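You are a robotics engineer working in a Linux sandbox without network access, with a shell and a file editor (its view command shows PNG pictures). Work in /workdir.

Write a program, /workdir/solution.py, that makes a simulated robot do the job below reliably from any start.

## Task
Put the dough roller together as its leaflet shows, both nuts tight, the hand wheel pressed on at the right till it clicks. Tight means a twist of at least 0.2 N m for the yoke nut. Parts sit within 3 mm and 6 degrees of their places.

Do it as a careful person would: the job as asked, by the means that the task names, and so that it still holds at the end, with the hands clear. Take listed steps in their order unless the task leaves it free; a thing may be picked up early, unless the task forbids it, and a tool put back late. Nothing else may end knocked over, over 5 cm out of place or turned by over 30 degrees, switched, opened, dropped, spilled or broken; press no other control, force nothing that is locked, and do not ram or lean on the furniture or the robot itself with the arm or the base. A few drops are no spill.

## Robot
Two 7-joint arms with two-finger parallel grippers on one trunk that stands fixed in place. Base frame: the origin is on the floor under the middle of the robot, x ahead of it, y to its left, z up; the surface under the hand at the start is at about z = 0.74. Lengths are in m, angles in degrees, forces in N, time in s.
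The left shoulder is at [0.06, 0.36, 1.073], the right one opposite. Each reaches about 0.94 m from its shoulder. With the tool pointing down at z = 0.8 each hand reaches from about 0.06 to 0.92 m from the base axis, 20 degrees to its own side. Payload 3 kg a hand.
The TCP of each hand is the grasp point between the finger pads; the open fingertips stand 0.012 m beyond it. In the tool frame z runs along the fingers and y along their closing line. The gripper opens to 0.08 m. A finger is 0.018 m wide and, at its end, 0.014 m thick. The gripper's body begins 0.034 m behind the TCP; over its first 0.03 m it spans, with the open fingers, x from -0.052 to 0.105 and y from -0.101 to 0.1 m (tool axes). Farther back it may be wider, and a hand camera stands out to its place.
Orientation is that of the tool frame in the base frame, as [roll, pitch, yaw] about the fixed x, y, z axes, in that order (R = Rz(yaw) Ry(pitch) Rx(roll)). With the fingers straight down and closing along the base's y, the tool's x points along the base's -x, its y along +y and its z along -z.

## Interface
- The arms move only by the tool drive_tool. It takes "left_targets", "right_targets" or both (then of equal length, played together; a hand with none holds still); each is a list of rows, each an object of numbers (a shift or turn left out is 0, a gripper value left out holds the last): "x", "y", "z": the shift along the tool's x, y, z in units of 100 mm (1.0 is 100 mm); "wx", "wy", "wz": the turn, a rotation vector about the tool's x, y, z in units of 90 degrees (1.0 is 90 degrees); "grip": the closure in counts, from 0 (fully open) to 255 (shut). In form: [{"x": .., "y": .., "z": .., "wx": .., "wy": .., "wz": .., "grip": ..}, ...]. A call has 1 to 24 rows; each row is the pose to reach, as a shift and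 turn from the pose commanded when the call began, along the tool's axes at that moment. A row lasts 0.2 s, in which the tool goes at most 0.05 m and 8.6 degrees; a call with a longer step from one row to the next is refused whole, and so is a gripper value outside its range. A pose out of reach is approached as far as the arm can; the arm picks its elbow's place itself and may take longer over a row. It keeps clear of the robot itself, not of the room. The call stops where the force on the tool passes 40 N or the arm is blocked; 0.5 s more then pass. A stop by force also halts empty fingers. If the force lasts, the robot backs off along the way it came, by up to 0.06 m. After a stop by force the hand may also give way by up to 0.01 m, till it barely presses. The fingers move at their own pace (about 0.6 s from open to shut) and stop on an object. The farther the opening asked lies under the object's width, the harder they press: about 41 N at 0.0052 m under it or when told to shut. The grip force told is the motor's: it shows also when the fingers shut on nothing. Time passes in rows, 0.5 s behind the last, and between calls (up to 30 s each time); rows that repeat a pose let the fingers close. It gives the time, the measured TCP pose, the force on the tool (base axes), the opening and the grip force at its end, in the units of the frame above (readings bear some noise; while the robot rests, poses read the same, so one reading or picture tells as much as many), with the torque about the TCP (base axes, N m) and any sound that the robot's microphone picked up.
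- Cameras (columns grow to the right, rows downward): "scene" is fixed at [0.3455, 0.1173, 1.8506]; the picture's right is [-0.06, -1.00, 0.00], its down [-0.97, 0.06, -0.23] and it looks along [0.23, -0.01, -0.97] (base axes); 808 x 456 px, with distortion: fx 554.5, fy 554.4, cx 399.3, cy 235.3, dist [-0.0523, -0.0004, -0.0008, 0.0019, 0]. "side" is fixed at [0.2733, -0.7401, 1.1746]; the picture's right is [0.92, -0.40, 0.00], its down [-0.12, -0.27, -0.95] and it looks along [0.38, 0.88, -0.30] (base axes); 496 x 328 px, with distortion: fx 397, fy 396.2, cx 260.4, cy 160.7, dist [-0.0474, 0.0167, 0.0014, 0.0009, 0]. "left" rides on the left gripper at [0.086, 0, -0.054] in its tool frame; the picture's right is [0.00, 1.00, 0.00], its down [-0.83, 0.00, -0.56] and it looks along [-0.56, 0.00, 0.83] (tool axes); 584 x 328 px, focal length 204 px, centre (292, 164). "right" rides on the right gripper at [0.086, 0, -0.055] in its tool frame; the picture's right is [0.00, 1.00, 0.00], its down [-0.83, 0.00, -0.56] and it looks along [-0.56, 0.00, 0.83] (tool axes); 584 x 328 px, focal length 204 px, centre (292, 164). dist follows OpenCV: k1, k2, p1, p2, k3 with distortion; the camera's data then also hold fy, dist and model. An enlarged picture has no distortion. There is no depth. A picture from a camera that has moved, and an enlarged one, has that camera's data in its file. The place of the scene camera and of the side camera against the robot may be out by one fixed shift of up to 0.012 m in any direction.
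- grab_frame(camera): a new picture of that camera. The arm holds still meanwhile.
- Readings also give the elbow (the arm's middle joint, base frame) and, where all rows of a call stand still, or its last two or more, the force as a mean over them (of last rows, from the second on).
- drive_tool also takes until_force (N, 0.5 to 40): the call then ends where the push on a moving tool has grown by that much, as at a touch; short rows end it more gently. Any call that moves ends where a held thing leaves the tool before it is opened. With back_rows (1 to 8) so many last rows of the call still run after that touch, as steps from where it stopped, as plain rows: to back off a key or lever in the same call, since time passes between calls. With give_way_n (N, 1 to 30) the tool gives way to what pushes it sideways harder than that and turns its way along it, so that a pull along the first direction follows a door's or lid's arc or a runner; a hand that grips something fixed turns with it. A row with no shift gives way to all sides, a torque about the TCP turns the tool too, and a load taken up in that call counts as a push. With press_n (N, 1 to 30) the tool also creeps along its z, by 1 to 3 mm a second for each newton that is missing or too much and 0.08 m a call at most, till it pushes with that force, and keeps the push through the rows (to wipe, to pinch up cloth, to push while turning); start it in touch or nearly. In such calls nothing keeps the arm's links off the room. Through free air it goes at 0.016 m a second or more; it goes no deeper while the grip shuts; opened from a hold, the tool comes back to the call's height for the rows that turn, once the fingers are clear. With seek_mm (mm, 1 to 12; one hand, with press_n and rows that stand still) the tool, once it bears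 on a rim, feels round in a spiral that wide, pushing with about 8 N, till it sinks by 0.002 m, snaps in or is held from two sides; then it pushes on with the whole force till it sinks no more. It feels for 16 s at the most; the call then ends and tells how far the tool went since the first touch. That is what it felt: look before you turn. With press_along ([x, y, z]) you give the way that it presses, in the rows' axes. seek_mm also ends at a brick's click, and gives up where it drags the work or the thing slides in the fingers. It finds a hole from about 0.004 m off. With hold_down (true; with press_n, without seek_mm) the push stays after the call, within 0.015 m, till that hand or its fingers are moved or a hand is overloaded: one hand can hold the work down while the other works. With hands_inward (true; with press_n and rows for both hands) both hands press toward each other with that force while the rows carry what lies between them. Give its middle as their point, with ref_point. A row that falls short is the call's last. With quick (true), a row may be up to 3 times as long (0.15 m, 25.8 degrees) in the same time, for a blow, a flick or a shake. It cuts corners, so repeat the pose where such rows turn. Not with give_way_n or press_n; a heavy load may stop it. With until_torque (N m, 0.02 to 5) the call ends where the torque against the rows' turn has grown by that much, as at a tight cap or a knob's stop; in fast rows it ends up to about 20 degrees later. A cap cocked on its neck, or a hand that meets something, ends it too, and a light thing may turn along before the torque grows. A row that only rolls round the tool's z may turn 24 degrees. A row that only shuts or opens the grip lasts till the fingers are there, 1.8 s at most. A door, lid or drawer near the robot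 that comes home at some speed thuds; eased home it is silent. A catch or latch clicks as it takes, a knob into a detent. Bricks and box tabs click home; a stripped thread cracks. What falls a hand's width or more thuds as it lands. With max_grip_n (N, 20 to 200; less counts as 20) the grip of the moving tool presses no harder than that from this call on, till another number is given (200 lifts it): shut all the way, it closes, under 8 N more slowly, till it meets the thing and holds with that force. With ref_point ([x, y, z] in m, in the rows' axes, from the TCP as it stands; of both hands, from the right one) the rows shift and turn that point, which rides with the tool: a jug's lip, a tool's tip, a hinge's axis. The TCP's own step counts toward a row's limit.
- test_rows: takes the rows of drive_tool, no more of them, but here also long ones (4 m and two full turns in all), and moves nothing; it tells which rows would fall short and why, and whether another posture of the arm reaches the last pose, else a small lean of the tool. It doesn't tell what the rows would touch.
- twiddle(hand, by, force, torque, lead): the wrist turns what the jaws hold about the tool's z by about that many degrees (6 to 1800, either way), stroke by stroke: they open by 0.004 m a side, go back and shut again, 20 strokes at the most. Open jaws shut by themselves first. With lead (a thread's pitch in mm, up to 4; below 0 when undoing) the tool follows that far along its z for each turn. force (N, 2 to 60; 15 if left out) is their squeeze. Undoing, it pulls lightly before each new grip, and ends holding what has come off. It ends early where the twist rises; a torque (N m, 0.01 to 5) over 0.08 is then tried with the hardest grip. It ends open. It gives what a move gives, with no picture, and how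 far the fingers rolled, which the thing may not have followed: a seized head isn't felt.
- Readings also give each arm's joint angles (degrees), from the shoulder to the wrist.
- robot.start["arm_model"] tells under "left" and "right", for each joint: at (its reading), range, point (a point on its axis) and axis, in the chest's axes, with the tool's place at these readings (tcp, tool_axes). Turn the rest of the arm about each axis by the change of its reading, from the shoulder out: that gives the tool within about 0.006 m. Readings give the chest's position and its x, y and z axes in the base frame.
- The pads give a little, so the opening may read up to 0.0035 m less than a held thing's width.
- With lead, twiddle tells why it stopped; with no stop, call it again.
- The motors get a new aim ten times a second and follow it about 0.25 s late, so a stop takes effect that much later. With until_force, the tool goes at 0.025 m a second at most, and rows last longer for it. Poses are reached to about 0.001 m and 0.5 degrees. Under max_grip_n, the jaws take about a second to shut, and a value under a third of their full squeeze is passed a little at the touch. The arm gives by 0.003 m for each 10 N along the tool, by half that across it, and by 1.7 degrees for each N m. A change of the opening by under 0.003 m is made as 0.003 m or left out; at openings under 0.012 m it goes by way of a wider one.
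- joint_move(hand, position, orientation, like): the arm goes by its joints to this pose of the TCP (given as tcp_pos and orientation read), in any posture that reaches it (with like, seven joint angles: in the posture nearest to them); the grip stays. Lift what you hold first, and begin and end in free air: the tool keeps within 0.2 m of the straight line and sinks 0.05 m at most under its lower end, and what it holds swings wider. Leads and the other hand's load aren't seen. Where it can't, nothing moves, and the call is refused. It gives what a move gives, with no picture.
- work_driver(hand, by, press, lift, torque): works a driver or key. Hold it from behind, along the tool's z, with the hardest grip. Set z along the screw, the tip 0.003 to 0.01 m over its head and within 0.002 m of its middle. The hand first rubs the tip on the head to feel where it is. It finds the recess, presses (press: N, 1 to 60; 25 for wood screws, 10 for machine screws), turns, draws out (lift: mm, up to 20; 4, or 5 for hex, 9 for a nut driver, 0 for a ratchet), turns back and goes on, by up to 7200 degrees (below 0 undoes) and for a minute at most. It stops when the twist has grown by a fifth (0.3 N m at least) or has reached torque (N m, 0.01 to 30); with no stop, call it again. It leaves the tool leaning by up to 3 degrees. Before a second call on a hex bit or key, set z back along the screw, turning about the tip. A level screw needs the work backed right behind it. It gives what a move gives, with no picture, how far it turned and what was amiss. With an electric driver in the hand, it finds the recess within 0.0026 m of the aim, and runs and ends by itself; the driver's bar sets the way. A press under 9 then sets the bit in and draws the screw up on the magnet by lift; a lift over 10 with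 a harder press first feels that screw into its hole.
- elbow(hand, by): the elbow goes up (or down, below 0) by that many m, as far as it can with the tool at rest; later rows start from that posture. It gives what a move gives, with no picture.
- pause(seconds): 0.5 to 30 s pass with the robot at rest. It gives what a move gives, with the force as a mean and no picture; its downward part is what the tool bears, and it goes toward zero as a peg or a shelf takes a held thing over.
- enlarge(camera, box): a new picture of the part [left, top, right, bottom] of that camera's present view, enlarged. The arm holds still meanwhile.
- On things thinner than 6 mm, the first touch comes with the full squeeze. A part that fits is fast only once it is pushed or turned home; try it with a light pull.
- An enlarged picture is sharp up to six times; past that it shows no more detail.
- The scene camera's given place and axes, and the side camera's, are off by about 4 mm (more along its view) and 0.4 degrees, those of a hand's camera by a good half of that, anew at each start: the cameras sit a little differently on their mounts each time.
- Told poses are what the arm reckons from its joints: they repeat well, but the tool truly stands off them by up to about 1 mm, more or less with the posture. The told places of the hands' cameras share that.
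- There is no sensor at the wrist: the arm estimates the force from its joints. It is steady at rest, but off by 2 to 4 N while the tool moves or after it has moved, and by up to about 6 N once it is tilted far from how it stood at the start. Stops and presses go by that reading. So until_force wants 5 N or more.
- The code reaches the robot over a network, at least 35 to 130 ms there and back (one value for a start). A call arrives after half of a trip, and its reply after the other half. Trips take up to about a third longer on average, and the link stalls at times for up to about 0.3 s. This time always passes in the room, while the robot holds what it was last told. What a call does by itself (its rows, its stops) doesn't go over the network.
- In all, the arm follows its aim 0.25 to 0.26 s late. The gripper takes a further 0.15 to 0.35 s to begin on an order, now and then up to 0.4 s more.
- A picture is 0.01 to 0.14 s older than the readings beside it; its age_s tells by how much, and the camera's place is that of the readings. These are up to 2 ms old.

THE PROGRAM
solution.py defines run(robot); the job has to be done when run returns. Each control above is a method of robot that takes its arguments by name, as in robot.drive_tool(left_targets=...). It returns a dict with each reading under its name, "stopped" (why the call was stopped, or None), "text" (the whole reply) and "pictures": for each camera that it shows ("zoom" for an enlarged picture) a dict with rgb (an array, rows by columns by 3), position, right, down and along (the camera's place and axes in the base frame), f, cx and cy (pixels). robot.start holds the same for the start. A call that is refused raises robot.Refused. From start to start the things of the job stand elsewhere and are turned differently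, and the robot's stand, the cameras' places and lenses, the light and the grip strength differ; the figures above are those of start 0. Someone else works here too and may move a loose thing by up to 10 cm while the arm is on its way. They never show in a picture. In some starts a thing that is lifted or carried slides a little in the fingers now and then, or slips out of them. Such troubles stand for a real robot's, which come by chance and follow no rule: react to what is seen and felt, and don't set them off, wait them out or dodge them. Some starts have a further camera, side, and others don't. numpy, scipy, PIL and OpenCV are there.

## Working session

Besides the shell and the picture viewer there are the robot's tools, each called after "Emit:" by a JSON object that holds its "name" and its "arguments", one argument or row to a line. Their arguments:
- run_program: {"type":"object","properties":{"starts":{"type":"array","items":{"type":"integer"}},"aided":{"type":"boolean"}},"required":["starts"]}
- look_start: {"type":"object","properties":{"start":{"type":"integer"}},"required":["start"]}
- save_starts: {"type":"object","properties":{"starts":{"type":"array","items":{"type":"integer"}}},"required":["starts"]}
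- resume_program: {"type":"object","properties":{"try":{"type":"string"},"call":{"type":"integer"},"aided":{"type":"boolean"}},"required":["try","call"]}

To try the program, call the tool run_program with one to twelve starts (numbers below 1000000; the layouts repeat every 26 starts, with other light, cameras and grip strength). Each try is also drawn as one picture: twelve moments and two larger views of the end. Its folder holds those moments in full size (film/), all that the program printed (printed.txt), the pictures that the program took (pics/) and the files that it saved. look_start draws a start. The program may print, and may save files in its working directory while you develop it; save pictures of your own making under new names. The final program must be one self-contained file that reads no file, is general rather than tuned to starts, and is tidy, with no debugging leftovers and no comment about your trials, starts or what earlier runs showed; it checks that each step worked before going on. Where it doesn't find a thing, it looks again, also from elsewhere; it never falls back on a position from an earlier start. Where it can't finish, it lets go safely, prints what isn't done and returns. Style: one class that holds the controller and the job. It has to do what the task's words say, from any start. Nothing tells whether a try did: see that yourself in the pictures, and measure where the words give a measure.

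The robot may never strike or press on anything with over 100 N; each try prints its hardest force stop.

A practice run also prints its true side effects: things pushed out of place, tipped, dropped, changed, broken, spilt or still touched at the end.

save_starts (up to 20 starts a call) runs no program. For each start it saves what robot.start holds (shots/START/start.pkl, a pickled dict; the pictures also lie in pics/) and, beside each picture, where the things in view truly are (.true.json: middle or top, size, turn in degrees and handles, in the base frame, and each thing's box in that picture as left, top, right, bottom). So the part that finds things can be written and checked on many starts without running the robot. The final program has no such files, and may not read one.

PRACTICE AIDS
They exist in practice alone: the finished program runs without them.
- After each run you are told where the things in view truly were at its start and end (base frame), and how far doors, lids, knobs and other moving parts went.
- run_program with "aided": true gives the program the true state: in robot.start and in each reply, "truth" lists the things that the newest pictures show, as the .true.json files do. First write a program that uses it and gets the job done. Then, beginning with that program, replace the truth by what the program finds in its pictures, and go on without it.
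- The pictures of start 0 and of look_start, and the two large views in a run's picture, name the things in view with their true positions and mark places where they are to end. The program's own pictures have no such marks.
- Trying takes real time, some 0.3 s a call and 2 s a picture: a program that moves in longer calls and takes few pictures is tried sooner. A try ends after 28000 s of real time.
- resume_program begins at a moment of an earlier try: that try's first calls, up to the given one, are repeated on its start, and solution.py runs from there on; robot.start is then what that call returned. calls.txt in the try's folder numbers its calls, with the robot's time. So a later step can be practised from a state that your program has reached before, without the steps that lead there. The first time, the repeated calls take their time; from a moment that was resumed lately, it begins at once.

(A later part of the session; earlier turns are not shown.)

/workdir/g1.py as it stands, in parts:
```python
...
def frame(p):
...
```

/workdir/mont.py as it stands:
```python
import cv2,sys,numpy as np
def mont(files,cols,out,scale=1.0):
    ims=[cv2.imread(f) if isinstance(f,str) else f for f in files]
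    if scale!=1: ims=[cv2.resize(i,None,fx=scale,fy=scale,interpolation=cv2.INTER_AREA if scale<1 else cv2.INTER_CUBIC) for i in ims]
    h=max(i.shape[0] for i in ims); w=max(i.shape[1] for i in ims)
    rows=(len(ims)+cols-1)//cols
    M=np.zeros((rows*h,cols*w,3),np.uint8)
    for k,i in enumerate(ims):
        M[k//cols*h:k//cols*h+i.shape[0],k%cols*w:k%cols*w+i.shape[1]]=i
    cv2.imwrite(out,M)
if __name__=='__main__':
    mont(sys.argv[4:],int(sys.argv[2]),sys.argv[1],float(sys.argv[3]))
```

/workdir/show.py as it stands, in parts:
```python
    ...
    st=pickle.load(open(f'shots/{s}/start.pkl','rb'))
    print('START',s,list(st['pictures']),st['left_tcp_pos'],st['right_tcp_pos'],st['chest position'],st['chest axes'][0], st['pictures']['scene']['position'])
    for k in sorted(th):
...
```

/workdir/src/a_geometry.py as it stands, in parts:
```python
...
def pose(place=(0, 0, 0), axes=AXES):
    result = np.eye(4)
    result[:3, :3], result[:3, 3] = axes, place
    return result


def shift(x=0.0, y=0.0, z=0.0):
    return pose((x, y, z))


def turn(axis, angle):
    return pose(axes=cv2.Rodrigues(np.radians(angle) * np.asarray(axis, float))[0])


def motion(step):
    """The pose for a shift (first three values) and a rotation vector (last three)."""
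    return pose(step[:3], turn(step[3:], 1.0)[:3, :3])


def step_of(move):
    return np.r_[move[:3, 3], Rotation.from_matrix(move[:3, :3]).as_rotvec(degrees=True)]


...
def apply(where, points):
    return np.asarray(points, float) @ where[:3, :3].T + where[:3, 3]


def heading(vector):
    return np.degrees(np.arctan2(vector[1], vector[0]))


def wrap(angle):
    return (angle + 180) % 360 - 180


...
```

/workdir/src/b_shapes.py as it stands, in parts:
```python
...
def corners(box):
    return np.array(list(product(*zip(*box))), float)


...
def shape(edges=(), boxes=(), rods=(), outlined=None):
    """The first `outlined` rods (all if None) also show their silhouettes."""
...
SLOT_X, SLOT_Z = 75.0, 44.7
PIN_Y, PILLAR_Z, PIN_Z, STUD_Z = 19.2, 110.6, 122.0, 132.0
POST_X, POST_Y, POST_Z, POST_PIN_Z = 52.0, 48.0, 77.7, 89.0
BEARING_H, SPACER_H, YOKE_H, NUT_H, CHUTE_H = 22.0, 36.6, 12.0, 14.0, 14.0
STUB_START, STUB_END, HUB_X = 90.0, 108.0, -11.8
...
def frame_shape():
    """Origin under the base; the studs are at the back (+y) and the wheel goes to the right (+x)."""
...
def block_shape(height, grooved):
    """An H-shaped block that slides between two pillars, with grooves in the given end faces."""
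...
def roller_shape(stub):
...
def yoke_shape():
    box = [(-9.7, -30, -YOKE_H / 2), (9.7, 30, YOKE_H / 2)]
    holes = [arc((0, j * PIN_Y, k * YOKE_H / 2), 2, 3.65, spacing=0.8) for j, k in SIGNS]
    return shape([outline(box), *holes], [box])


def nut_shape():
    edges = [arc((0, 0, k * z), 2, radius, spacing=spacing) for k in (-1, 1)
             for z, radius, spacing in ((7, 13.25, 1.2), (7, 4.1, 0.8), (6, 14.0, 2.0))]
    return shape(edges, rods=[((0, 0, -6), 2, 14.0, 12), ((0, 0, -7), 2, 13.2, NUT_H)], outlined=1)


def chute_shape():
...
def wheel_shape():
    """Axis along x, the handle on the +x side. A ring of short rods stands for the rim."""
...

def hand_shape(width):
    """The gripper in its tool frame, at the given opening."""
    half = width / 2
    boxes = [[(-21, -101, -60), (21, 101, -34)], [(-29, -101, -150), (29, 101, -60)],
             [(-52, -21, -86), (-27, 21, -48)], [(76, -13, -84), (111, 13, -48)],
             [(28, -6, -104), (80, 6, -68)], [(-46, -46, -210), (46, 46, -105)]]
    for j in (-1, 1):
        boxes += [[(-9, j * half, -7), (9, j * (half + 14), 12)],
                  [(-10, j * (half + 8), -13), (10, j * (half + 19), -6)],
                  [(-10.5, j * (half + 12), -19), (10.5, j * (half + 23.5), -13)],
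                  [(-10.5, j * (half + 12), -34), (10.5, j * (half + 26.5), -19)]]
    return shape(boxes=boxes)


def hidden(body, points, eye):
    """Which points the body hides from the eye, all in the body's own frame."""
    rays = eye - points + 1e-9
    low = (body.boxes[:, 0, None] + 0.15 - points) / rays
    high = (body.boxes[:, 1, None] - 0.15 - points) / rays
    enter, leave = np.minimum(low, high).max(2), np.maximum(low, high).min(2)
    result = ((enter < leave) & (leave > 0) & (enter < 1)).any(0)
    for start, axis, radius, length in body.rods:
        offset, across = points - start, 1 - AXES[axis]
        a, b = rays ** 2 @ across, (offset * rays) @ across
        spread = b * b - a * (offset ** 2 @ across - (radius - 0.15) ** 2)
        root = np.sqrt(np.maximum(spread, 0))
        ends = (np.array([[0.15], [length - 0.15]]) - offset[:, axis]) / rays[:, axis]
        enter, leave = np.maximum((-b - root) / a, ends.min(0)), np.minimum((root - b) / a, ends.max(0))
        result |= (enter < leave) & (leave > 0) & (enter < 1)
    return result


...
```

Emit:
{"name": "run_program", "arguments": {
  "starts": [1,4,7,12],
  "aided": true
}}

```text
start 1: the program ran to its end; ended at 15 s after 21 calls; force stops 0; side effects: none; picture: runs/006_start1/film.png
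truly, at the start (base frame, m): roller frame middle [0.668, -0.004, 0.818], turned -135.0 degrees; drive roller middle [0.92, 0.121, 0.772], turned -45.0 degrees; pressure roller middle [0.877, 0.177, 0.772], turned -45.0 degrees; bronze bearing middle [0.622, 0.132, 0.763], turned -134.0 degrees; blue spacer middle [0.859, 0.255, 0.77], turned 19.0 degrees; roller yoke middle [0.482, -0.221, 0.758], turned 38.0 degrees; dough chute middle [0.779, 0.295, 0.759], turned -124.0 degrees; bronze bearing middle [0.655, 0.192, 0.763], turned 172.0 degrees; blue spacer middle [0.486, 0.033, 0.77], turned -163.0 degrees; roller yoke middle [0.622, -0.134, 0.758], turned -138.0 degrees; dough chute middle [0.367, -0.091, 0.759], turned -139.0 degrees; yoke nut middle [0.523, -0.115, 0.759], turned -129.0 degrees; yoke nut middle [0.463, -0.152, 0.759], turned -135.0 degrees; hand wheel middle [0.473, -0.299, 0.792], turned 135.0 degrees; dough roller leaflet middle [0.823, -0.247, 0.873], turned -132.0 degrees; dough roller board middle [0.647, 0.018, 0.755], turned -135.0 degrees
truly, at the end (base frame, m): roller frame middle [0.668, -0.004, 0.818], turned -135.0 degrees; drive roller middle [0.92, 0.121, 0.772], turned -45.0 degrees; pressure roller middle [0.877, 0.177, 0.772], turned -45.0 degrees; bronze bearing middle [0.622, 0.132, 0.763], turned -134.0 degrees; blue spacer middle [0.859, 0.255, 0.77], turned 19.0 degrees; roller yoke middle [0.482, -0.221, 0.758], turned 38.0 degrees; dough chute middle [0.779, 0.295, 0.759], turned -124.0 degrees; bronze bearing middle [0.655, 0.192, 0.763], turned 172.0 degrees; blue spacer middle [0.486, 0.033, 0.77], turned -163.0 degrees; roller yoke middle [0.622, -0.134, 0.758], turned -138.0 degrees; dough chute middle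 [0.367, -0.091, 0.759], turned -139.0 degrees; yoke nut middle [0.523, -0.115, 0.759], turned -129.0 degrees; yoke nut middle [0.463, -0.152, 0.759], turned -135.0 degrees; hand wheel middle [0.473, -0.299, 0.792], turned 135.0 degrees; dough roller board middle [0.647, 0.018, 0.755], turned -135.0 degrees; dough roller leaflet middle [0.823, -0.247, 0.873], turned -132.0 degrees

start 4: the program ran to its end; ended at 15 s after 21 calls; force stops 0; side effects: none; picture: runs/006_start4/film.png
truly, at the start (base frame, m): roller frame middle [0.687, -0.014, 0.818], turned -60.0 degrees; drive roller middle [0.92, 0.121, 0.772], turned -45.0 degrees; pressure roller middle [0.877, 0.177, 0.772], turned -45.0 degrees; bronze bearing middle [0.608, 0.141, 0.763], turned 97.0 degrees; blue spacer middle [0.894, 0.378, 0.752], turned 176.0 degrees; roller yoke middle [0.532, -0.238, 0.758], turned 115.0 degrees; dough chute middle [0.728, 0.262, 0.759], turned -135.0 degrees; bronze bearing middle [0.8, 0.333, 0.763], turned -163.0 degrees; blue spacer middle [0.779, 0.151, 0.77], turned -111.0 degrees; roller yoke middle [0.453, 0.057, 0.758], turned 108.0 degrees; dough chute middle [0.403, -0.064, 0.759], turned -135.0 degrees; yoke nut middle [0.522, -0.04, 0.759], turned -20.0 degrees; yoke nut middle [0.416, -0.134, 0.759], turned -109.0 degrees; hand wheel middle [0.473, -0.299, 0.792], turned 135.0 degrees
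truly, at the end (base frame, m): roller frame middle [0.687, -0.014, 0.818], turned -60.0 degrees; drive roller middle [0.92, 0.121, 0.772], turned -45.0 degrees; pressure roller middle [0.877, 0.177, 0.772], turned -45.0 degrees; bronze bearing middle [0.608, 0.141, 0.763], turned 97.0 degrees; blue spacer middle [0.894, 0.378, 0.752], turned 176.0 degrees; roller yoke middle [0.532, -0.238, 0.758], turned 115.0 degrees; dough chute middle [0.728, 0.262, 0.759], turned -135.0 degrees; bronze bearing middle [0.8, 0.333, 0.763], turned -163.0 degrees; blue spacer middle [0.779, 0.151, 0.77], turned -111.0 degrees; roller yoke middle [0.453, 0.057, 0.758], turned 108.0 degrees; dough chute middle [0.403, -0.064, 0.759], turned -135.0 degrees; yoke nut middle [0.522, -0.04, 0.759], turned -20.0 degrees; yoke nut middle [0.416, -0.134, 0.759], turned -109.0 degrees; hand wheel middle [0.473, -0.299, 0.792], turned 135.0 degrees; dough roller board middle [0.647, 0.018, 0.755], turned -135.0 degrees
move left [0.33 0.42 1.17] -> [0.3278 0.4193 1.168 ] aerr 0.22 F [-0.5, -1.5, -0.7] T [0.15, -0.15, -0.02] w 0.0801 None [] ["left joints allow a turn about the tool's z of: [260.0, -200.0]"]

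start 7: the program ran to its end; ended at 16 s after 21 calls; force stops 0; side effects: none; picture: runs/006_start7/film.png
truly, at the start (base frame, m): roller frame middle [0.616, -0.103, 0.818], turned 38.0 degrees; drive roller middle [0.885, 0.085, 0.772], turned -45.0 degrees; pressure roller middle [0.842, 0.141, 0.772], turned -44.0 degrees; bronze bearing middle [0.622, 0.145, 0.763], turned 125.0 degrees; blue spacer middle [0.52, 0.02, 0.77], turned -35.0 degrees; roller yoke middle [0.394, -0.113, 0.758], turned -154.0 degrees; dough chute middle [0.693, 0.226, 0.759], turned -135.0 degrees; bronze bearing middle [0.859, 0.288, 0.759], turned -89.0 degrees; blue spacer middle [0.419, -0.004, 0.77], turned -138.0 degrees; roller yoke middle [0.524, -0.299, 0.758], turned -55.0 degrees; dough chute middle [0.337, -0.228, 0.759], turned 10.0 degrees; yoke nut middle [0.444, -0.079, 0.759], turned -144.0 degrees; yoke nut middle [0.469, -0.195, 0.759], turned 75.0 degrees; hand wheel middle [0.438, -0.334, 0.792], turned 135.0 degrees; roast peanut dish middle [0.702, -0.362, 1.389], turned -135.0 degrees; dough roller board middle [0.612, -0.018, 0.755], turned -135.0 degrees
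truly, at the end (base frame, m): roller frame middle [0.616, -0.103, 0.818], turned 38.0 degrees; drive roller middle [0.885, 0.085, 0.772], turned -45.0 degrees; pressure roller middle [0.842, 0.141, 0.772], turned -44.0 degrees; bronze bearing middle [0.622, 0.145, 0.763], turned 125.0 degrees; blue spacer middle [0.52, 0.02, 0.77], turned -35.0 degrees; roller yoke middle [0.394, -0.113, 0.758], turned -154.0 degrees; dough chute middle [0.693, 0.226, 0.759], turned -135.0 degrees; bronze bearing middle [0.859, 0.288, 0.759], turned -89.0 degrees; blue spacer middle [0.419, -0.004, 0.77], turned -138.0 degrees; roller yoke middle [0.524, -0.299, 0.758], turned -55.0 degrees; dough chute middle [0.337, -0.228, 0.759], turned 10.0 degrees; yoke nut middle [0.444, -0.079, 0.759], turned -144.0 degrees; yoke nut middle [0.469, -0.195, 0.759], turned 75.0 degrees; hand wheel middle [0.438, -0.334, 0.792], turned 135.0 degrees; dough roller board middle [0.612, -0.018, 0.755], turned -135.0 degrees

start 12: the program ran to its end; ended at 12 s after 20 calls; force stops 0; side effects: none; picture: runs/006_start12/film.png
truly, at the start (base frame, m): roller frame middle [0.525, 0.42, 0.818], turned -90.0 degrees; drive roller middle [0.615, 0.686, 0.772], turned 0.0 degrees; pressure roller middle [0.545, 0.695, 0.772], turned 0.0 degrees; bronze bearing middle [0.675, 0.677, 0.759], turned 53.0 degrees; blue spacer middle [0.467, 0.76, 0.77], turned -70.0 degrees; roller yoke middle [0.339, 0.154, 0.758], turned 85.0 degrees; dough chute middle [0.378, 0.587, 0.759], turned -79.0 degrees; bronze bearing middle [0.404, 0.695, 0.763], turned 20.0 degrees; blue spacer middle [0.696, 0.728, 0.757], turned 92.0 degrees; roller yoke middle [0.512, 0.082, 0.758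], turned 147.0 degrees; dough chute middle [0.371, 0.401, 0.759], turned -46.0 degrees; yoke nut middle [0.525, 0.243, 0.759], turned 104.0 degrees; yoke nut middle [0.518, 0.188, 0.759], turned 85.0 degrees; hand wheel middle [0.596, 0.074, 0.792], turned 180.0 degrees; dough roller board middle [0.495, 0.42, 0.755], turned -90.0 degrees
truly, at the end (base frame, m): roller frame middle [0.525, 0.42, 0.818], turned -90.0 degrees; drive roller middle [0.615, 0.686, 0.772], turned 0.0 degrees; pressure roller middle [0.545, 0.695, 0.772], turned 0.0 degrees; bronze bearing middle [0.675, 0.677, 0.759], turned 53.0 degrees; blue spacer middle [0.467, 0.76, 0.77], turned -70.0 degrees; roller yoke middle [0.339, 0.154, 0.758], turned 85.0 degrees; dough chute middle [0.378, 0.587, 0.759], turned -79.0 degrees; bronze bearing middle [0.404, 0.695, 0.763], turned 20.0 degrees; blue spacer middle [0.696, 0.728, 0.757], turned 92.0 degrees; roller yoke middle [0.512, 0.082, 0.758], turned 147.0 degrees; dough chute middle [0.371, 0.401, 0.759], turned -46.0 degrees; yoke nut middle [0.525, 0.243, 0.759], turned 104.0 degrees; yoke nut middle [0.518, 0.188, 0.759], turned 85.0 degrees; hand wheel middle [0.596, 0.074, 0.792], turned 180.0 degrees; dough roller board middle [0.495, 0.42, 0.755], turned -90.0 degrees
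move left [0.48  0.15  1.042] -> [0.4819 0.1523 1.0443] aerr 0.33 F [-0.4, -0.7, 0.4] T [-0.11, 0.01, 0.06] w 0.0799 None [] ["left joints allow a turn about the tool's z of: [230.0, -100.0]"]
```

```bash
cd /workdir; ls runs; cat runs/00[6-9]*/printed.txt | cut -c1-250; python3 - <<'EOF'
import pickle,glob
from mont import mont
ims=[]
for f in sorted(glob.glob('runs/*/survey.pkl')):
    P=pickle.load(open(f,'rb'))[0]
    ims+=[P[i]['rgb'][:,:,::-1] for i in (6,8,16)]
mont(ims,3,'v/a.png')
EOF
```

```text
002_start0
003_start0
004_start0
005_start0
006_start1
006_start12
006_start4
006_start7
move left [0.48  0.15  1.042] -> [0.4819 0.1523 1.0443] aerr 0.33 F [-0.4, -0.7, 0.4] T [-0.11, 0.01, 0.06] w 0.0799 None [] ["left joints allow a turn about the tool's z of: [230.0, -100.0]"]
move left [0.33 0.42 1.17] -> [0.3278 0.4193 1.168 ] aerr 0.22 F [-0.5, -1.5, -0.7] T [0.15, -0.15, -0.02] w 0.0801 None [] ["left joints allow a turn about the tool's z of: [260.0, -200.0]"]
```

View /workdir/v/a.png

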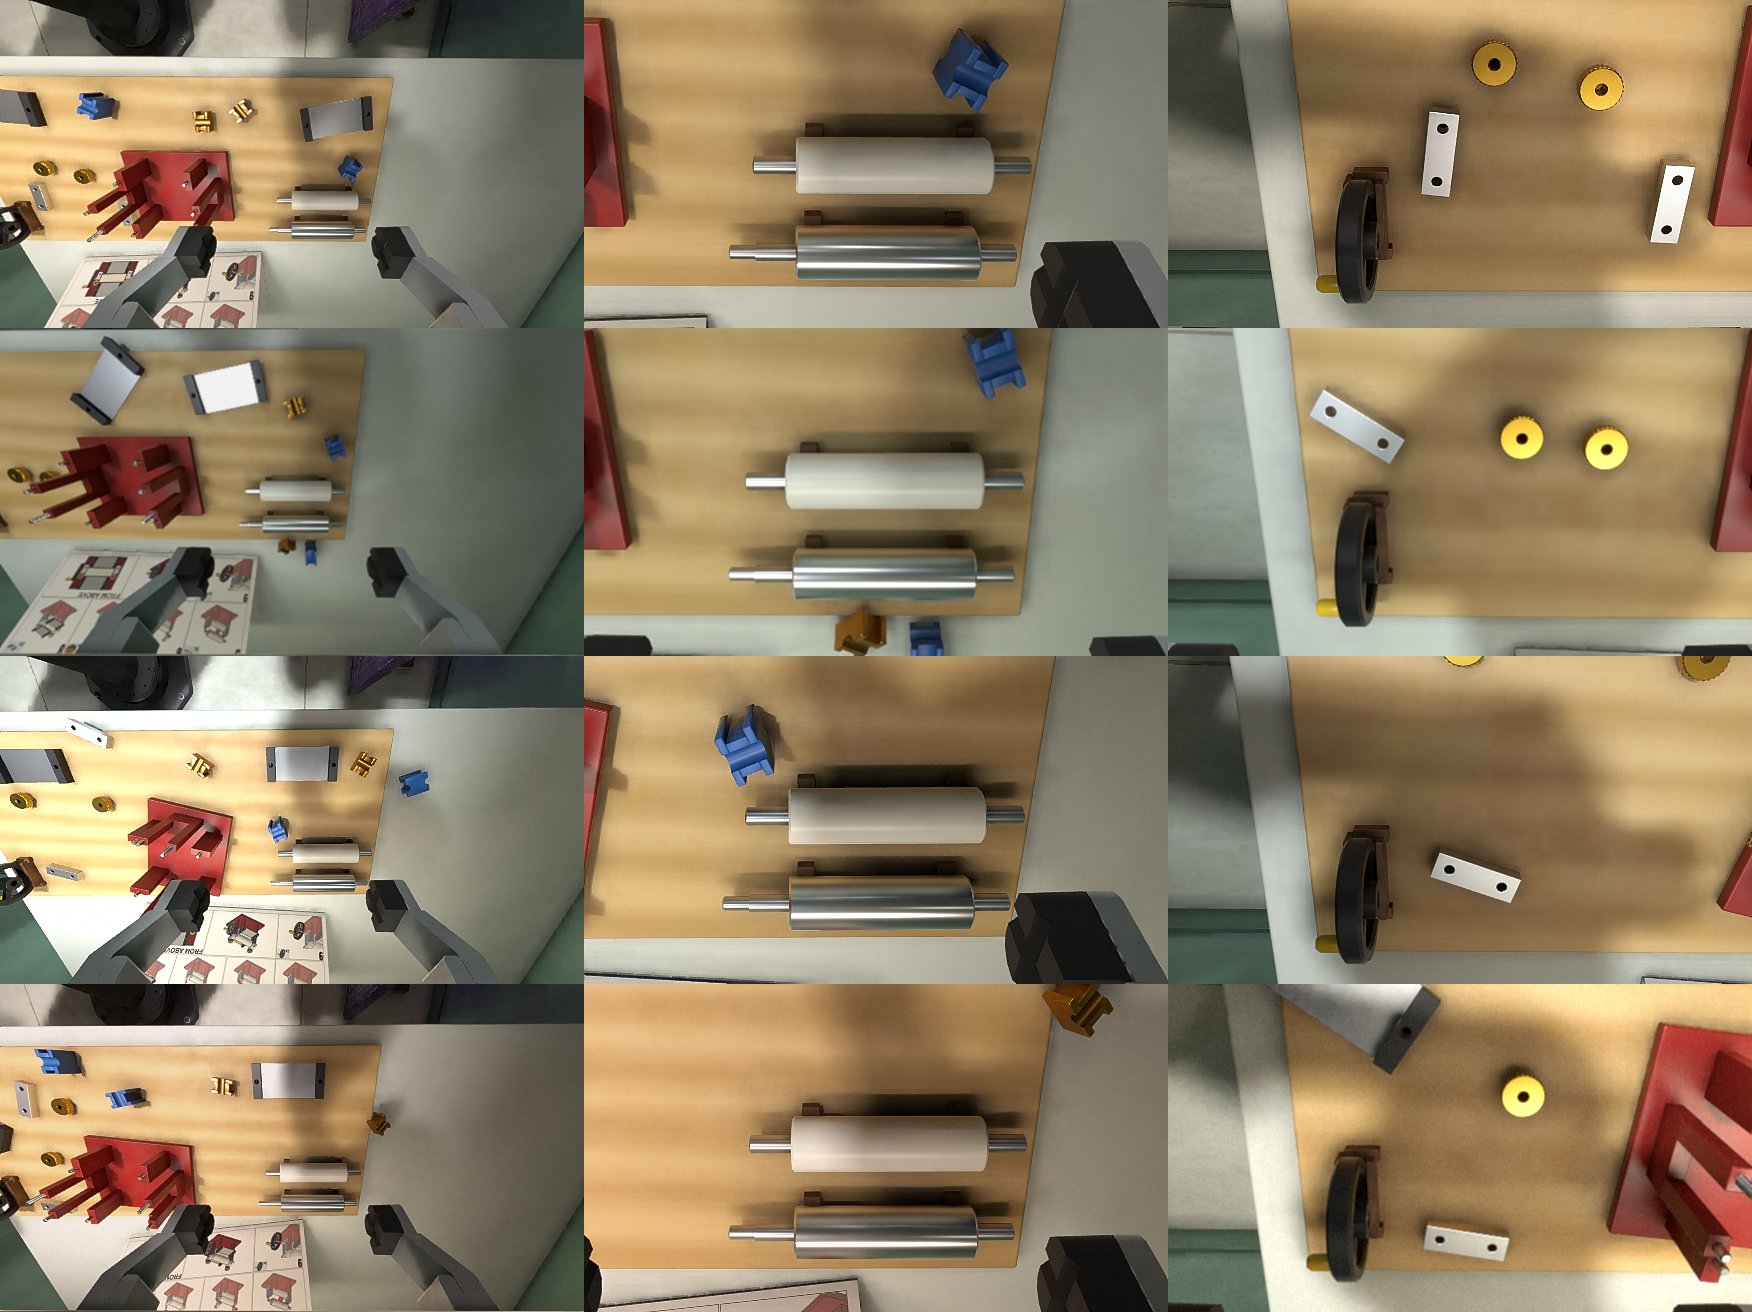

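```bash
cd /workdir; cat > src/d_parts.py <<'EOF'
# ---------------------------------------------------------------------------------------- parts
# A grasp is the tool's pose in the part's frame, with the width between the pads and a cost.

def pinches(width, closing, leans, backs=(0,), places=(SAME,), cost=0.0):
    """Grasps that close along the part's x or y, leaning about that line, either way round."""
    across = turn(Z, 90) if closing is X else SAME
    return [Record(tool=place @ across @ turn(Y, lean) @ shift(z=back) @ turn(Z, flip) @ DOWN,
                   width=width, cost=cost + 0.15 * rank)
            for place in places for lean in leans for rank, back in enumerate(backs) for flip in (0, 180)]


def block_grasps(height):
    rise = height / 2 - 9
    around = np.arange(-180, 180, 7.5)
    return [*pinches(24, X, np.arange(-30, 31, 7.5), (9,), [shift(z=rise)]),
            *pinches(24, X, np.arange(150, 211, 7.5), (9,), [shift(z=-rise)]),
            *pinches(24, X, around, (5, 9), cost=0.5), *pinches(34, Y, around, (5, 9), cost=0.5),
            *pinches(height, Y, np.arange(-30, 31, 15), (5,), [turn(Y, a) @ turn(Z, 90) @ turn(Y, 90 * k)
                                                                for a, k in ()], cost=1)]


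def roller_grasps():
    return [grasp for x in (0, -12, 12, -24, 24) for grasp in pinches(
        36, Y, (0, -10, 10, -20, 20, -28, 28, -35, 35), (2,),
        [shift(x) @ turn(X, roll) for roll in (0, -6, 6, -12, 12, -18, 18)], abs(x) / 20)]


def kind(name, body, seats, grasps, alike, rests, entry, spin=None, fall=0):
    """What is known of a kind of part.

    seats: its places on the frame. alike: turns that leave it looking the same. rests: the ways
    in which it can lie, the right way up first. entry: how far over its seat it meets its guides.
    spin: the axis about which it is round. fall: how far it may slide down its guides by itself.
    """
    return Record(name=name, shape=body, seats=seats, grasps=grasps, alike=alike, rests=rests,
                  entry=entry, spin=spin, fall=fall)


def both_sides(y, z):
    return [shift(x, y, z) for x in (-SLOT_X, SLOT_X)]


LEANS = (0, -8, 8, -16, 16, -24, 24, -32, 32)
HALF_TURN = [SAME, turn(Z, 180)]
ANY_HALF_TURN = [*HALF_TURN, turn(X, 180), turn(Y, 180)]
ROLLS = [turn(X, roll) for roll in (0, -6, 6, -12, 12, -18, 18)]
LYING = [SAME, turn(Y, 90), turn(X, 90)]
DRIVE_Z = SLOT_Z + BEARING_H
PRESSURE_Z = DRIVE_Z + SPACER_H

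FRAME = kind("frame", frame_shape(), [], [], [SAME], [SAME], 0)
BEARING = kind("bearing", block_shape(BEARING_H, (1,)), both_sides(0, SLOT_Z + BEARING_H / 2),
               block_grasps(BEARING_H), HALF_TURN, [*LYING, turn(X, 180)], PILLAR_Z - SLOT_Z, fall=40)
DRIVE = kind("drive roller", roller_shape(True), [shift(z=DRIVE_Z)], roller_grasps(), ROLLS, [SAME],
             PILLAR_Z - DRIVE_Z + 6, spin=X, fall=4)
SPACER = kind("spacer", block_shape(SPACER_H, (-1, 1)), both_sides(0, DRIVE_Z + SPACER_H / 2),
              block_grasps(SPACER_H), ANY_HALF_TURN, LYING, PILLAR_Z - DRIVE_Z, fall=10)
PRESSURE = kind("pressure roller", roller_shape(False), [shift(z=PRESSURE_Z)], roller_grasps(),
                [roll @ flip for roll in ROLLS for flip in HALF_TURN], [SAME], 13, spin=X)
YOKE = kind("yoke", yoke_shape(), both_sides(0, PILLAR_Z + YOKE_H / 2),
            [*pinches(60, Y, [*LEANS, *np.arange(30, 61, 7.5), *-np.arange(30, 61, 7.5)], (8, 10, 12), [SAME, turn(Y, 180)]),
             *pinches(20, X, LEANS, (8, 10), [SAME, turn(Y, 180)], 0.5)],
            ANY_HALF_TURN, [SAME, turn(Y, 90)], STUD_Z - PILLAR_Z)
NUT = kind("nut", nut_shape(), both_sides(PIN_Y, PILLAR_Z + YOKE_H + NUT_H / 2),
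           pinches(28, Y, (0, -12, 12, -24, 24), (7.5, 10), [turn(Z, a) for a in range(0, 180, 20)]),
           [turn(Z, a) for a in range(0, 360, 20)], [SAME], STUD_Z - PILLAR_Z - YOKE_H, spin=Z)
CHUTE = kind("chute", chute_shape(), [shift(0, y, POST_Z + CHUTE_H / 2) for y in (-POST_Y, POST_Y)],
             [*pinches(14, X, LEANS, (9.3, 11, 12.5), [shift(x, y) for x in (-52, 52) for y in (0, -9, 9, -16, 16)]),
              *pinches(56, Y, LEANS, (7.5, 10), [shift(x) for x in (-50, 50)], 0.5)],
             HALF_TURN, [SAME], POST_PIN_Z - POST_Z, fall=3)
WHEEL = kind("hand wheel", wheel_shape(), [shift(STUB_START - HUB_X, 0, DRIVE_Z)],
             pinches(15, X, (0,), (40,), [turn(X, a) for a in range(-40, 41, 10)]),
             [turn(X, a) for a in range(-100, 101, 5)], [SAME], 0, spin=X)
STEPS = [BEARING, DRIVE, SPACER, PRESSURE, YOKE, NUT, CHUTE, WHEEL]


def part(what, where):
    """A part on the table; `seat` is its pose on the frame once it is there."""
    return Record(kind=what, where=where, seat=None)


def height_range(body, where):
    """The lowest and highest z of a body."""
    heights = [apply(where, corners(box))[:, 2] for box in body.boxes]
    for start, axis, radius, length in body.rods:
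        ends = apply(where, [start, start + length * AXES[axis]])[:, 2]
        swell = radius * np.sqrt(max(0, 1 - where[2, axis] ** 2))
        heights += [ends - swell, ends + swell]
    heights = np.concatenate(heights)
    return heights.min(), heights.max()


def resting(body, axes, place, level):
    """The pose with these axes at this place that just touches a level surface."""
    where = pose((*place[:2], 0), axes[:3, :3])
    return shift(z=level - height_range(body, where)[0]) @ where


EOF
cat > src/e_space.py <<'EOF'
# ---------------------------------------------------------------------------------- free space

MAP_SIZE = 1500
MARGINS = (1, 2, 4, 7)


def stamps(body, where):
    """The body as flat-topped outlines: (height, points)."""
    boxes = list(body.boxes)
    for start, axis, radius, length in body.rods:
        for angle in np.radians((15, 35, 55, 75)):
            half = radius * 1.06 * (np.cos(angle) * AXES[axis - 1] + np.sin(angle) * AXES[axis - 2])
            boxes.append([start - half, start + half + length * AXES[axis]])
    points = [apply(where, corners(box)) for box in boxes]
    return [(box[:, 2].max(), box[:, :2]) for box in points]


def height_map(middle, level, bodies):
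    """Heights on a 1 mm grid, once for each margin that is kept round things."""
    origin = np.round(middle[:2]) - MAP_SIZE / 2
    heights = np.full((MAP_SIZE, MAP_SIZE), level, np.float32)
    for top, points in sorted((s for body in bodies for s in stamps(*body)), key=lambda s: s[0]):
        hull = cv2.convexHull(np.round((points - origin) * 16).astype(np.int32))
        cv2.fillConvexPoly(heights, hull, float(top), shift=4)
    discs = [cv2.getStructuringElement(cv2.MORPH_ELLIPSE, (2 * m + 1,) * 2) for m in MARGINS]
    return Record(origin=origin, heights=heights, grown=[cv2.dilate(heights, disc) for disc in discs])


def skin(boxes, spacing):
    """Points all over the faces of boxes."""
    points = []
    for low, high in boxes:
        ticks = [np.linspace(a, b, int(np.ceil((b - a) / spacing)) + 1) for a, b in zip(low, high)]
        grid = np.stack(np.meshgrid(*ticks), -1).reshape(-1, 3)
        points.append(grid[((grid == low) | (grid == high)).any(1)])
    return np.vstack(points)


PALM_SKIN = skin(PALM.boxes + np.array([[-1.0], [1.0]]), 6.5)
FINGER_SKIN = skin(finger_shape(0).boxes[:4], 3.5)


def hand_points(*widths):
    fingers = np.vstack([FINGER_SKIN - Y * width / 2 for width in widths])
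    return np.vstack([PALM_SKIN, fingers, fingers * (1, -1, 1)])


def clearance(ground, points):
    """The widest margin (0 if none) that points keep from everything, all the way up from there."""
    cells = np.clip(np.round(points[:, :2] - ground.origin), 0, MAP_SIZE - 1).astype(int)
    free = 0
    for margin, heights in zip(MARGINS, ground.grown):
        if (heights[cells[:, 1], cells[:, 0]] > points[:, 2] - 1.1).any():
            break
        free = margin
    return free


# ----------------------------------------------------------------------------------------- arms

def arm_of(start, name):
    """What stays the same about an arm: its links, its wrist's range and its camera's mount."""
    model = start["arm_model"][name]
    points = np.array(model["point"]) * 1000
    side = 1 if name == "left" else -1
    drop = (np.array(model["tcp"]) * 1000 - points[5]) @ model["tool_axes"][2]
    return Record(name=name, side=side, shoulder=points[0] + np.array(start["chest position"]) * 1000,
                  upper=norm(points[3] - points[0]), fore=norm(points[5] - points[3]), drop=drop,
                  crank=np.sqrt(norm(np.array(model["tcp"]) * 1000 - points[5]) ** 2 - drop ** 2),
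                  twists=np.sort(side * np.array(model["range"][6])), trim=None, holds=None)


def posture(arm, tool):
    """The arm's stretch, wrist bend and hand twist at a tool pose, with the elbow up."""
    along = tool[:3, 2]
    hub = tool[:3, 3] - arm.drop * along - arm.shoulder
    forearm = hub / norm(hub)
    for _ in range(4):
        outward = forearm - along * (forearm @ along)
        outward /= norm(outward) + 1e-9
        wrist = hub - arm.crank * outward
        stretch = norm(wrist)
        way = wrist / stretch
        up = Z - way * way[2]
        near = (arm.upper ** 2 - arm.fore ** 2 + stretch ** 2) / (2 * stretch)
        elbow = near * way + np.sqrt(max(arm.upper ** 2 - near ** 2, 0)) * up / (norm(up) + 1e-9)
        forearm = (wrist - elbow) / norm(wrist - elbow)
    twist = np.degrees(np.arctan2(outward @ tool[:3, 1], -outward @ tool[:3, 0]))
    middle = arm.twists.mean()
    return stretch, np.degrees(np.arccos(np.clip(forearm @ along, -1, 1))), middle + wrap(-twist - middle)


def strain(arm, tool):
    """How awkward a tool pose is for an arm; infinite if it is out of reach."""
    stretch, bend, twist = posture(arm, tool)
    spare = min(twist - arm.twists[0], arm.twists[1] - twist)
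    if not 190 < stretch < arm.upper + arm.fore - 9 or spare < 8 or bend < 12:
        return np.inf
    return (max(0, stretch - 660) ** 2 / 800 + max(0, 270 - stretch) / 25 + max(0, 45 - spare) / 15
            + max(0, 35 - bend) / 10 + (1 + tool[2, 2]) * 4)


def lean_and_yaw(tool):
    """Split the tool's attitude into a level rotation vector and a turn about the vertical."""
    axis = np.cross(-Z, tool[:3, 2])
    lean = axis / (norm(axis) + 1e-9) * np.degrees(np.arccos(np.clip(-tool[2, 2], -1, 1)))
    return lean, heading(-(turn(lean, -1.0) @ tool)[:2, 0])


def route(arm, start, goal, height):
    """Poses that lead up to a height, round the shoulder and the wrist's stop, and to the goal."""
    (lean0, yaw0), (lean1, yaw1) = lean_and_yaw(start), lean_and_yaw(goal)
    swing = wrap(heading(goal[:3, 3] - arm.shoulder) - heading(start[:3, 3] - arm.shoulder))
    expected = swing + posture(arm, goal)[2] - posture(arm, start)[2]
    yaw1 = yaw0 + expected + wrap(yaw1 - yaw0 - expected)
    first, last = (np.r_[end[:2, 3], max(end[2, 3], height)] for end in (start, goal))
    count = int(max(norm(last - first) / 150, abs(yaw1 - yaw0) / 45, norm(lean1 - lean0) / 25)) + 1
    poses = []
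    for share in np.linspace(0, 1, count + 1):
        place = first + share * (last - first)
        if 0 < share < 1:
            out = (place - arm.shoulder)[:2]
            place[:2] += out * max(0, 340 / norm(out) - 1)
        attitude = turn(lean0 + share * (lean1 - lean0), 1.0) @ turn(Z, yaw0 + share * (yaw1 - yaw0)) @ DOWN
        poses.append(pose(place, attitude[:3, :3]))
    return [*poses, goal]


def in_steps(start, poses, stride, swivel=8.0):
    """Fill in poses so that no step is longer than a row may be."""
    steps = []
    for goal in poses:
        move = step_of(inv(start) @ goal)
        count = int(np.ceil(max(norm(move[:3]) / stride, norm(move[3:]) / swivel) - 1e-3))
        steps += [start @ motion(move * (k + 1) / count) for k in range(count)]
        start = goal
    return steps


def rows_for(start, poses):
    scale = np.repeat((100.0, 90.0), 3)
    return [dict(zip(("x", "y", "z", "wx", "wy", "wz"), map(float, step_of(inv(start) @ goal) / scale)))
            for goal in poses]


EOF
python3 - <<'EOF'
s=open('/workdir/src/b_shapes.py').read()
a=s.index('def hand_shape'); b=s.index('def hidden')
s=s[:a]+'''def finger_shape(width):
    """Both fingers in the tool frame, at the given opening."""
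    slices = ((9, 0, 14, -7, 12), (10, 8, 19, -13, -6), (10.5, 12, 23.5, -19, -13), (10.5, 12, 26.5, -34, -19))
    return shape(boxes=[[(-x, j * (width / 2 + near), low), (x, j * (width / 2 + far), high)]
                        for j in (-1, 1) for x, near, far, low, high in slices])


# The gripper's body, the block on its back, its camera with the bracket, and the wrist.
PALM = shape(boxes=[[(-21, -101, -60), (21, 101, -35)], [(-29, -101, -150), (29, 101, -60)],
                    [(-51, -21, -86), (-27, 21, -49)], [(76, -13, -84), (101, 13, -49)],
                    [(101, -13, -84), (111, 13, -57)], [(28, -6, -104), (80, 6, -68)],
                    [(-46, -46, -210), (46, 46, -105)]])


'''+s[b:]
open('/workdir/src/b_shapes.py','w').write(s)
s=open('/workdir/src/d_parts.py').read()
a=s.index(',\n            *pinches(height, Y'); b=s.index('def roller_grasps')
s=s[:a]+']\n\n\n'+s[b:]
open('/workdir/src/d_parts.py','w').write(s)
EOF
cat > t_kin.py <<'EOF'
import glob,pickle,time
for f in sorted(glob.glob('src/[a-e]_*.py')): exec(compile(open(f).read(),f,'exec'))
for s in (0,3,5):
    st=pickle.load(open(f'shots/{s}/start.pkl','rb'))
    for h in('left','right'):
        arm=arm_of(st,h); T=pose(np.array(st[h+'_tcp_pos'])*1000,Rotation.from_euler('xyz',st[h+'_orientation'],degrees=True).as_matrix())
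        print(h,posture(arm,T),posture(arm,T@turn(Z,-30))[2],st[h+'_joint angles'],strain(arm,T))
print(arm, len(PALM_SKIN),len(FINGER_SKIN),[ (k.name,len(k.grasps),len(k.shape.edges)) for k in [FRAME]+STEPS])
t=time.time(); g=height_map(np.array([600,0]),740,[(FRAME.shape,shift(600,0,752))]); print(time.time()-t)
P=hand_points(24,30); t=time.time()
for z in range(90,110): print(clearance(g,apply(shift(675,0,752+z)@turn(Z,90)@DOWN,P)),end=' ')
print((time.time()-t)/20)
t=time.time(); [strain(arm,T) for _ in range(100)]; print((time.time()-t)/100)
EOF
python3 t_kin.py
```

```text
left (np.float64(455.826624367989), np.float64(83.56792074674583), np.float64(-2.3346908075732244)) 27.665309192426747 [-0.2, -20.1, -1.9, 128.7, -0.7, 71.5, -1.7] 0.0
right (np.float64(573.6378346127663), np.float64(86.87019785412869), np.float64(-18.88005684589554)) 11.119943154104448 [14.6, 3.9, 4.5, 101.4, -0.3, 74.7, 19.1] 6.092346849229102e-06
left (np.float64(536.2754267961426), np.float64(76.11859598907544), np.float64(34.778111367224255)) 64.77811136722426 [27.2, 5.4, 7.8, 110.8, -0.8, 64.0, 35.3] 1.2184684418770075e-05
right (np.float64(454.52045070254064), np.float64(84.38964810094363), np.float64(13.81436479274916)) 43.81436479274919 [-12.7, -21.2, -1.0, 129.0, -0.5, 72.2, -13.5] 1.2184684418770075e-05
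left (np.float64(388.1555953084636), np.float64(77.05938249622936), np.float64(-29.750210971620334)) 0.24978902837966643 [-29.0, -27.1, -0.6, 142.2, -0.3, 64.9, -29.4] 0.0
right (np.float64(636.4243115642267), np.float64(84.45738729874387), np.float64(-35.32651256153366)) -5.3265125615336615 [31.5, 25.2, 4.9, 82.5, -2.2, 72.4, 36.6] 0.0
namespace(name='right', side=-1, shoulder=array([  60.1, -359.9, 1073. ]), upper=np.float64(326.5716919758968), fore=np.float64(392.73993940010735), drop=np.float64(207.01596999999998), crank=np.float64(87.96384578313467), twists=array([-119.,  209.]), trim=None, holds=None) 4868 522 [('frame', 0, 1836), ('bearing', 420, 396), ('drive roller', 630, 217), ('spacer', 420, 544), ('pressure roller', 630, 198), ('yoke', 300, 360), ('nut', 180, 290), ('chute', 612, 574), ('hand wheel', 18, 700)]
0.06738471984863281
0 0 0 0 0 0 0 0 0 4 4 4 4 4 4 4 4 4 4 4 0.0002658367156982422
8.378028869628906e-05
```

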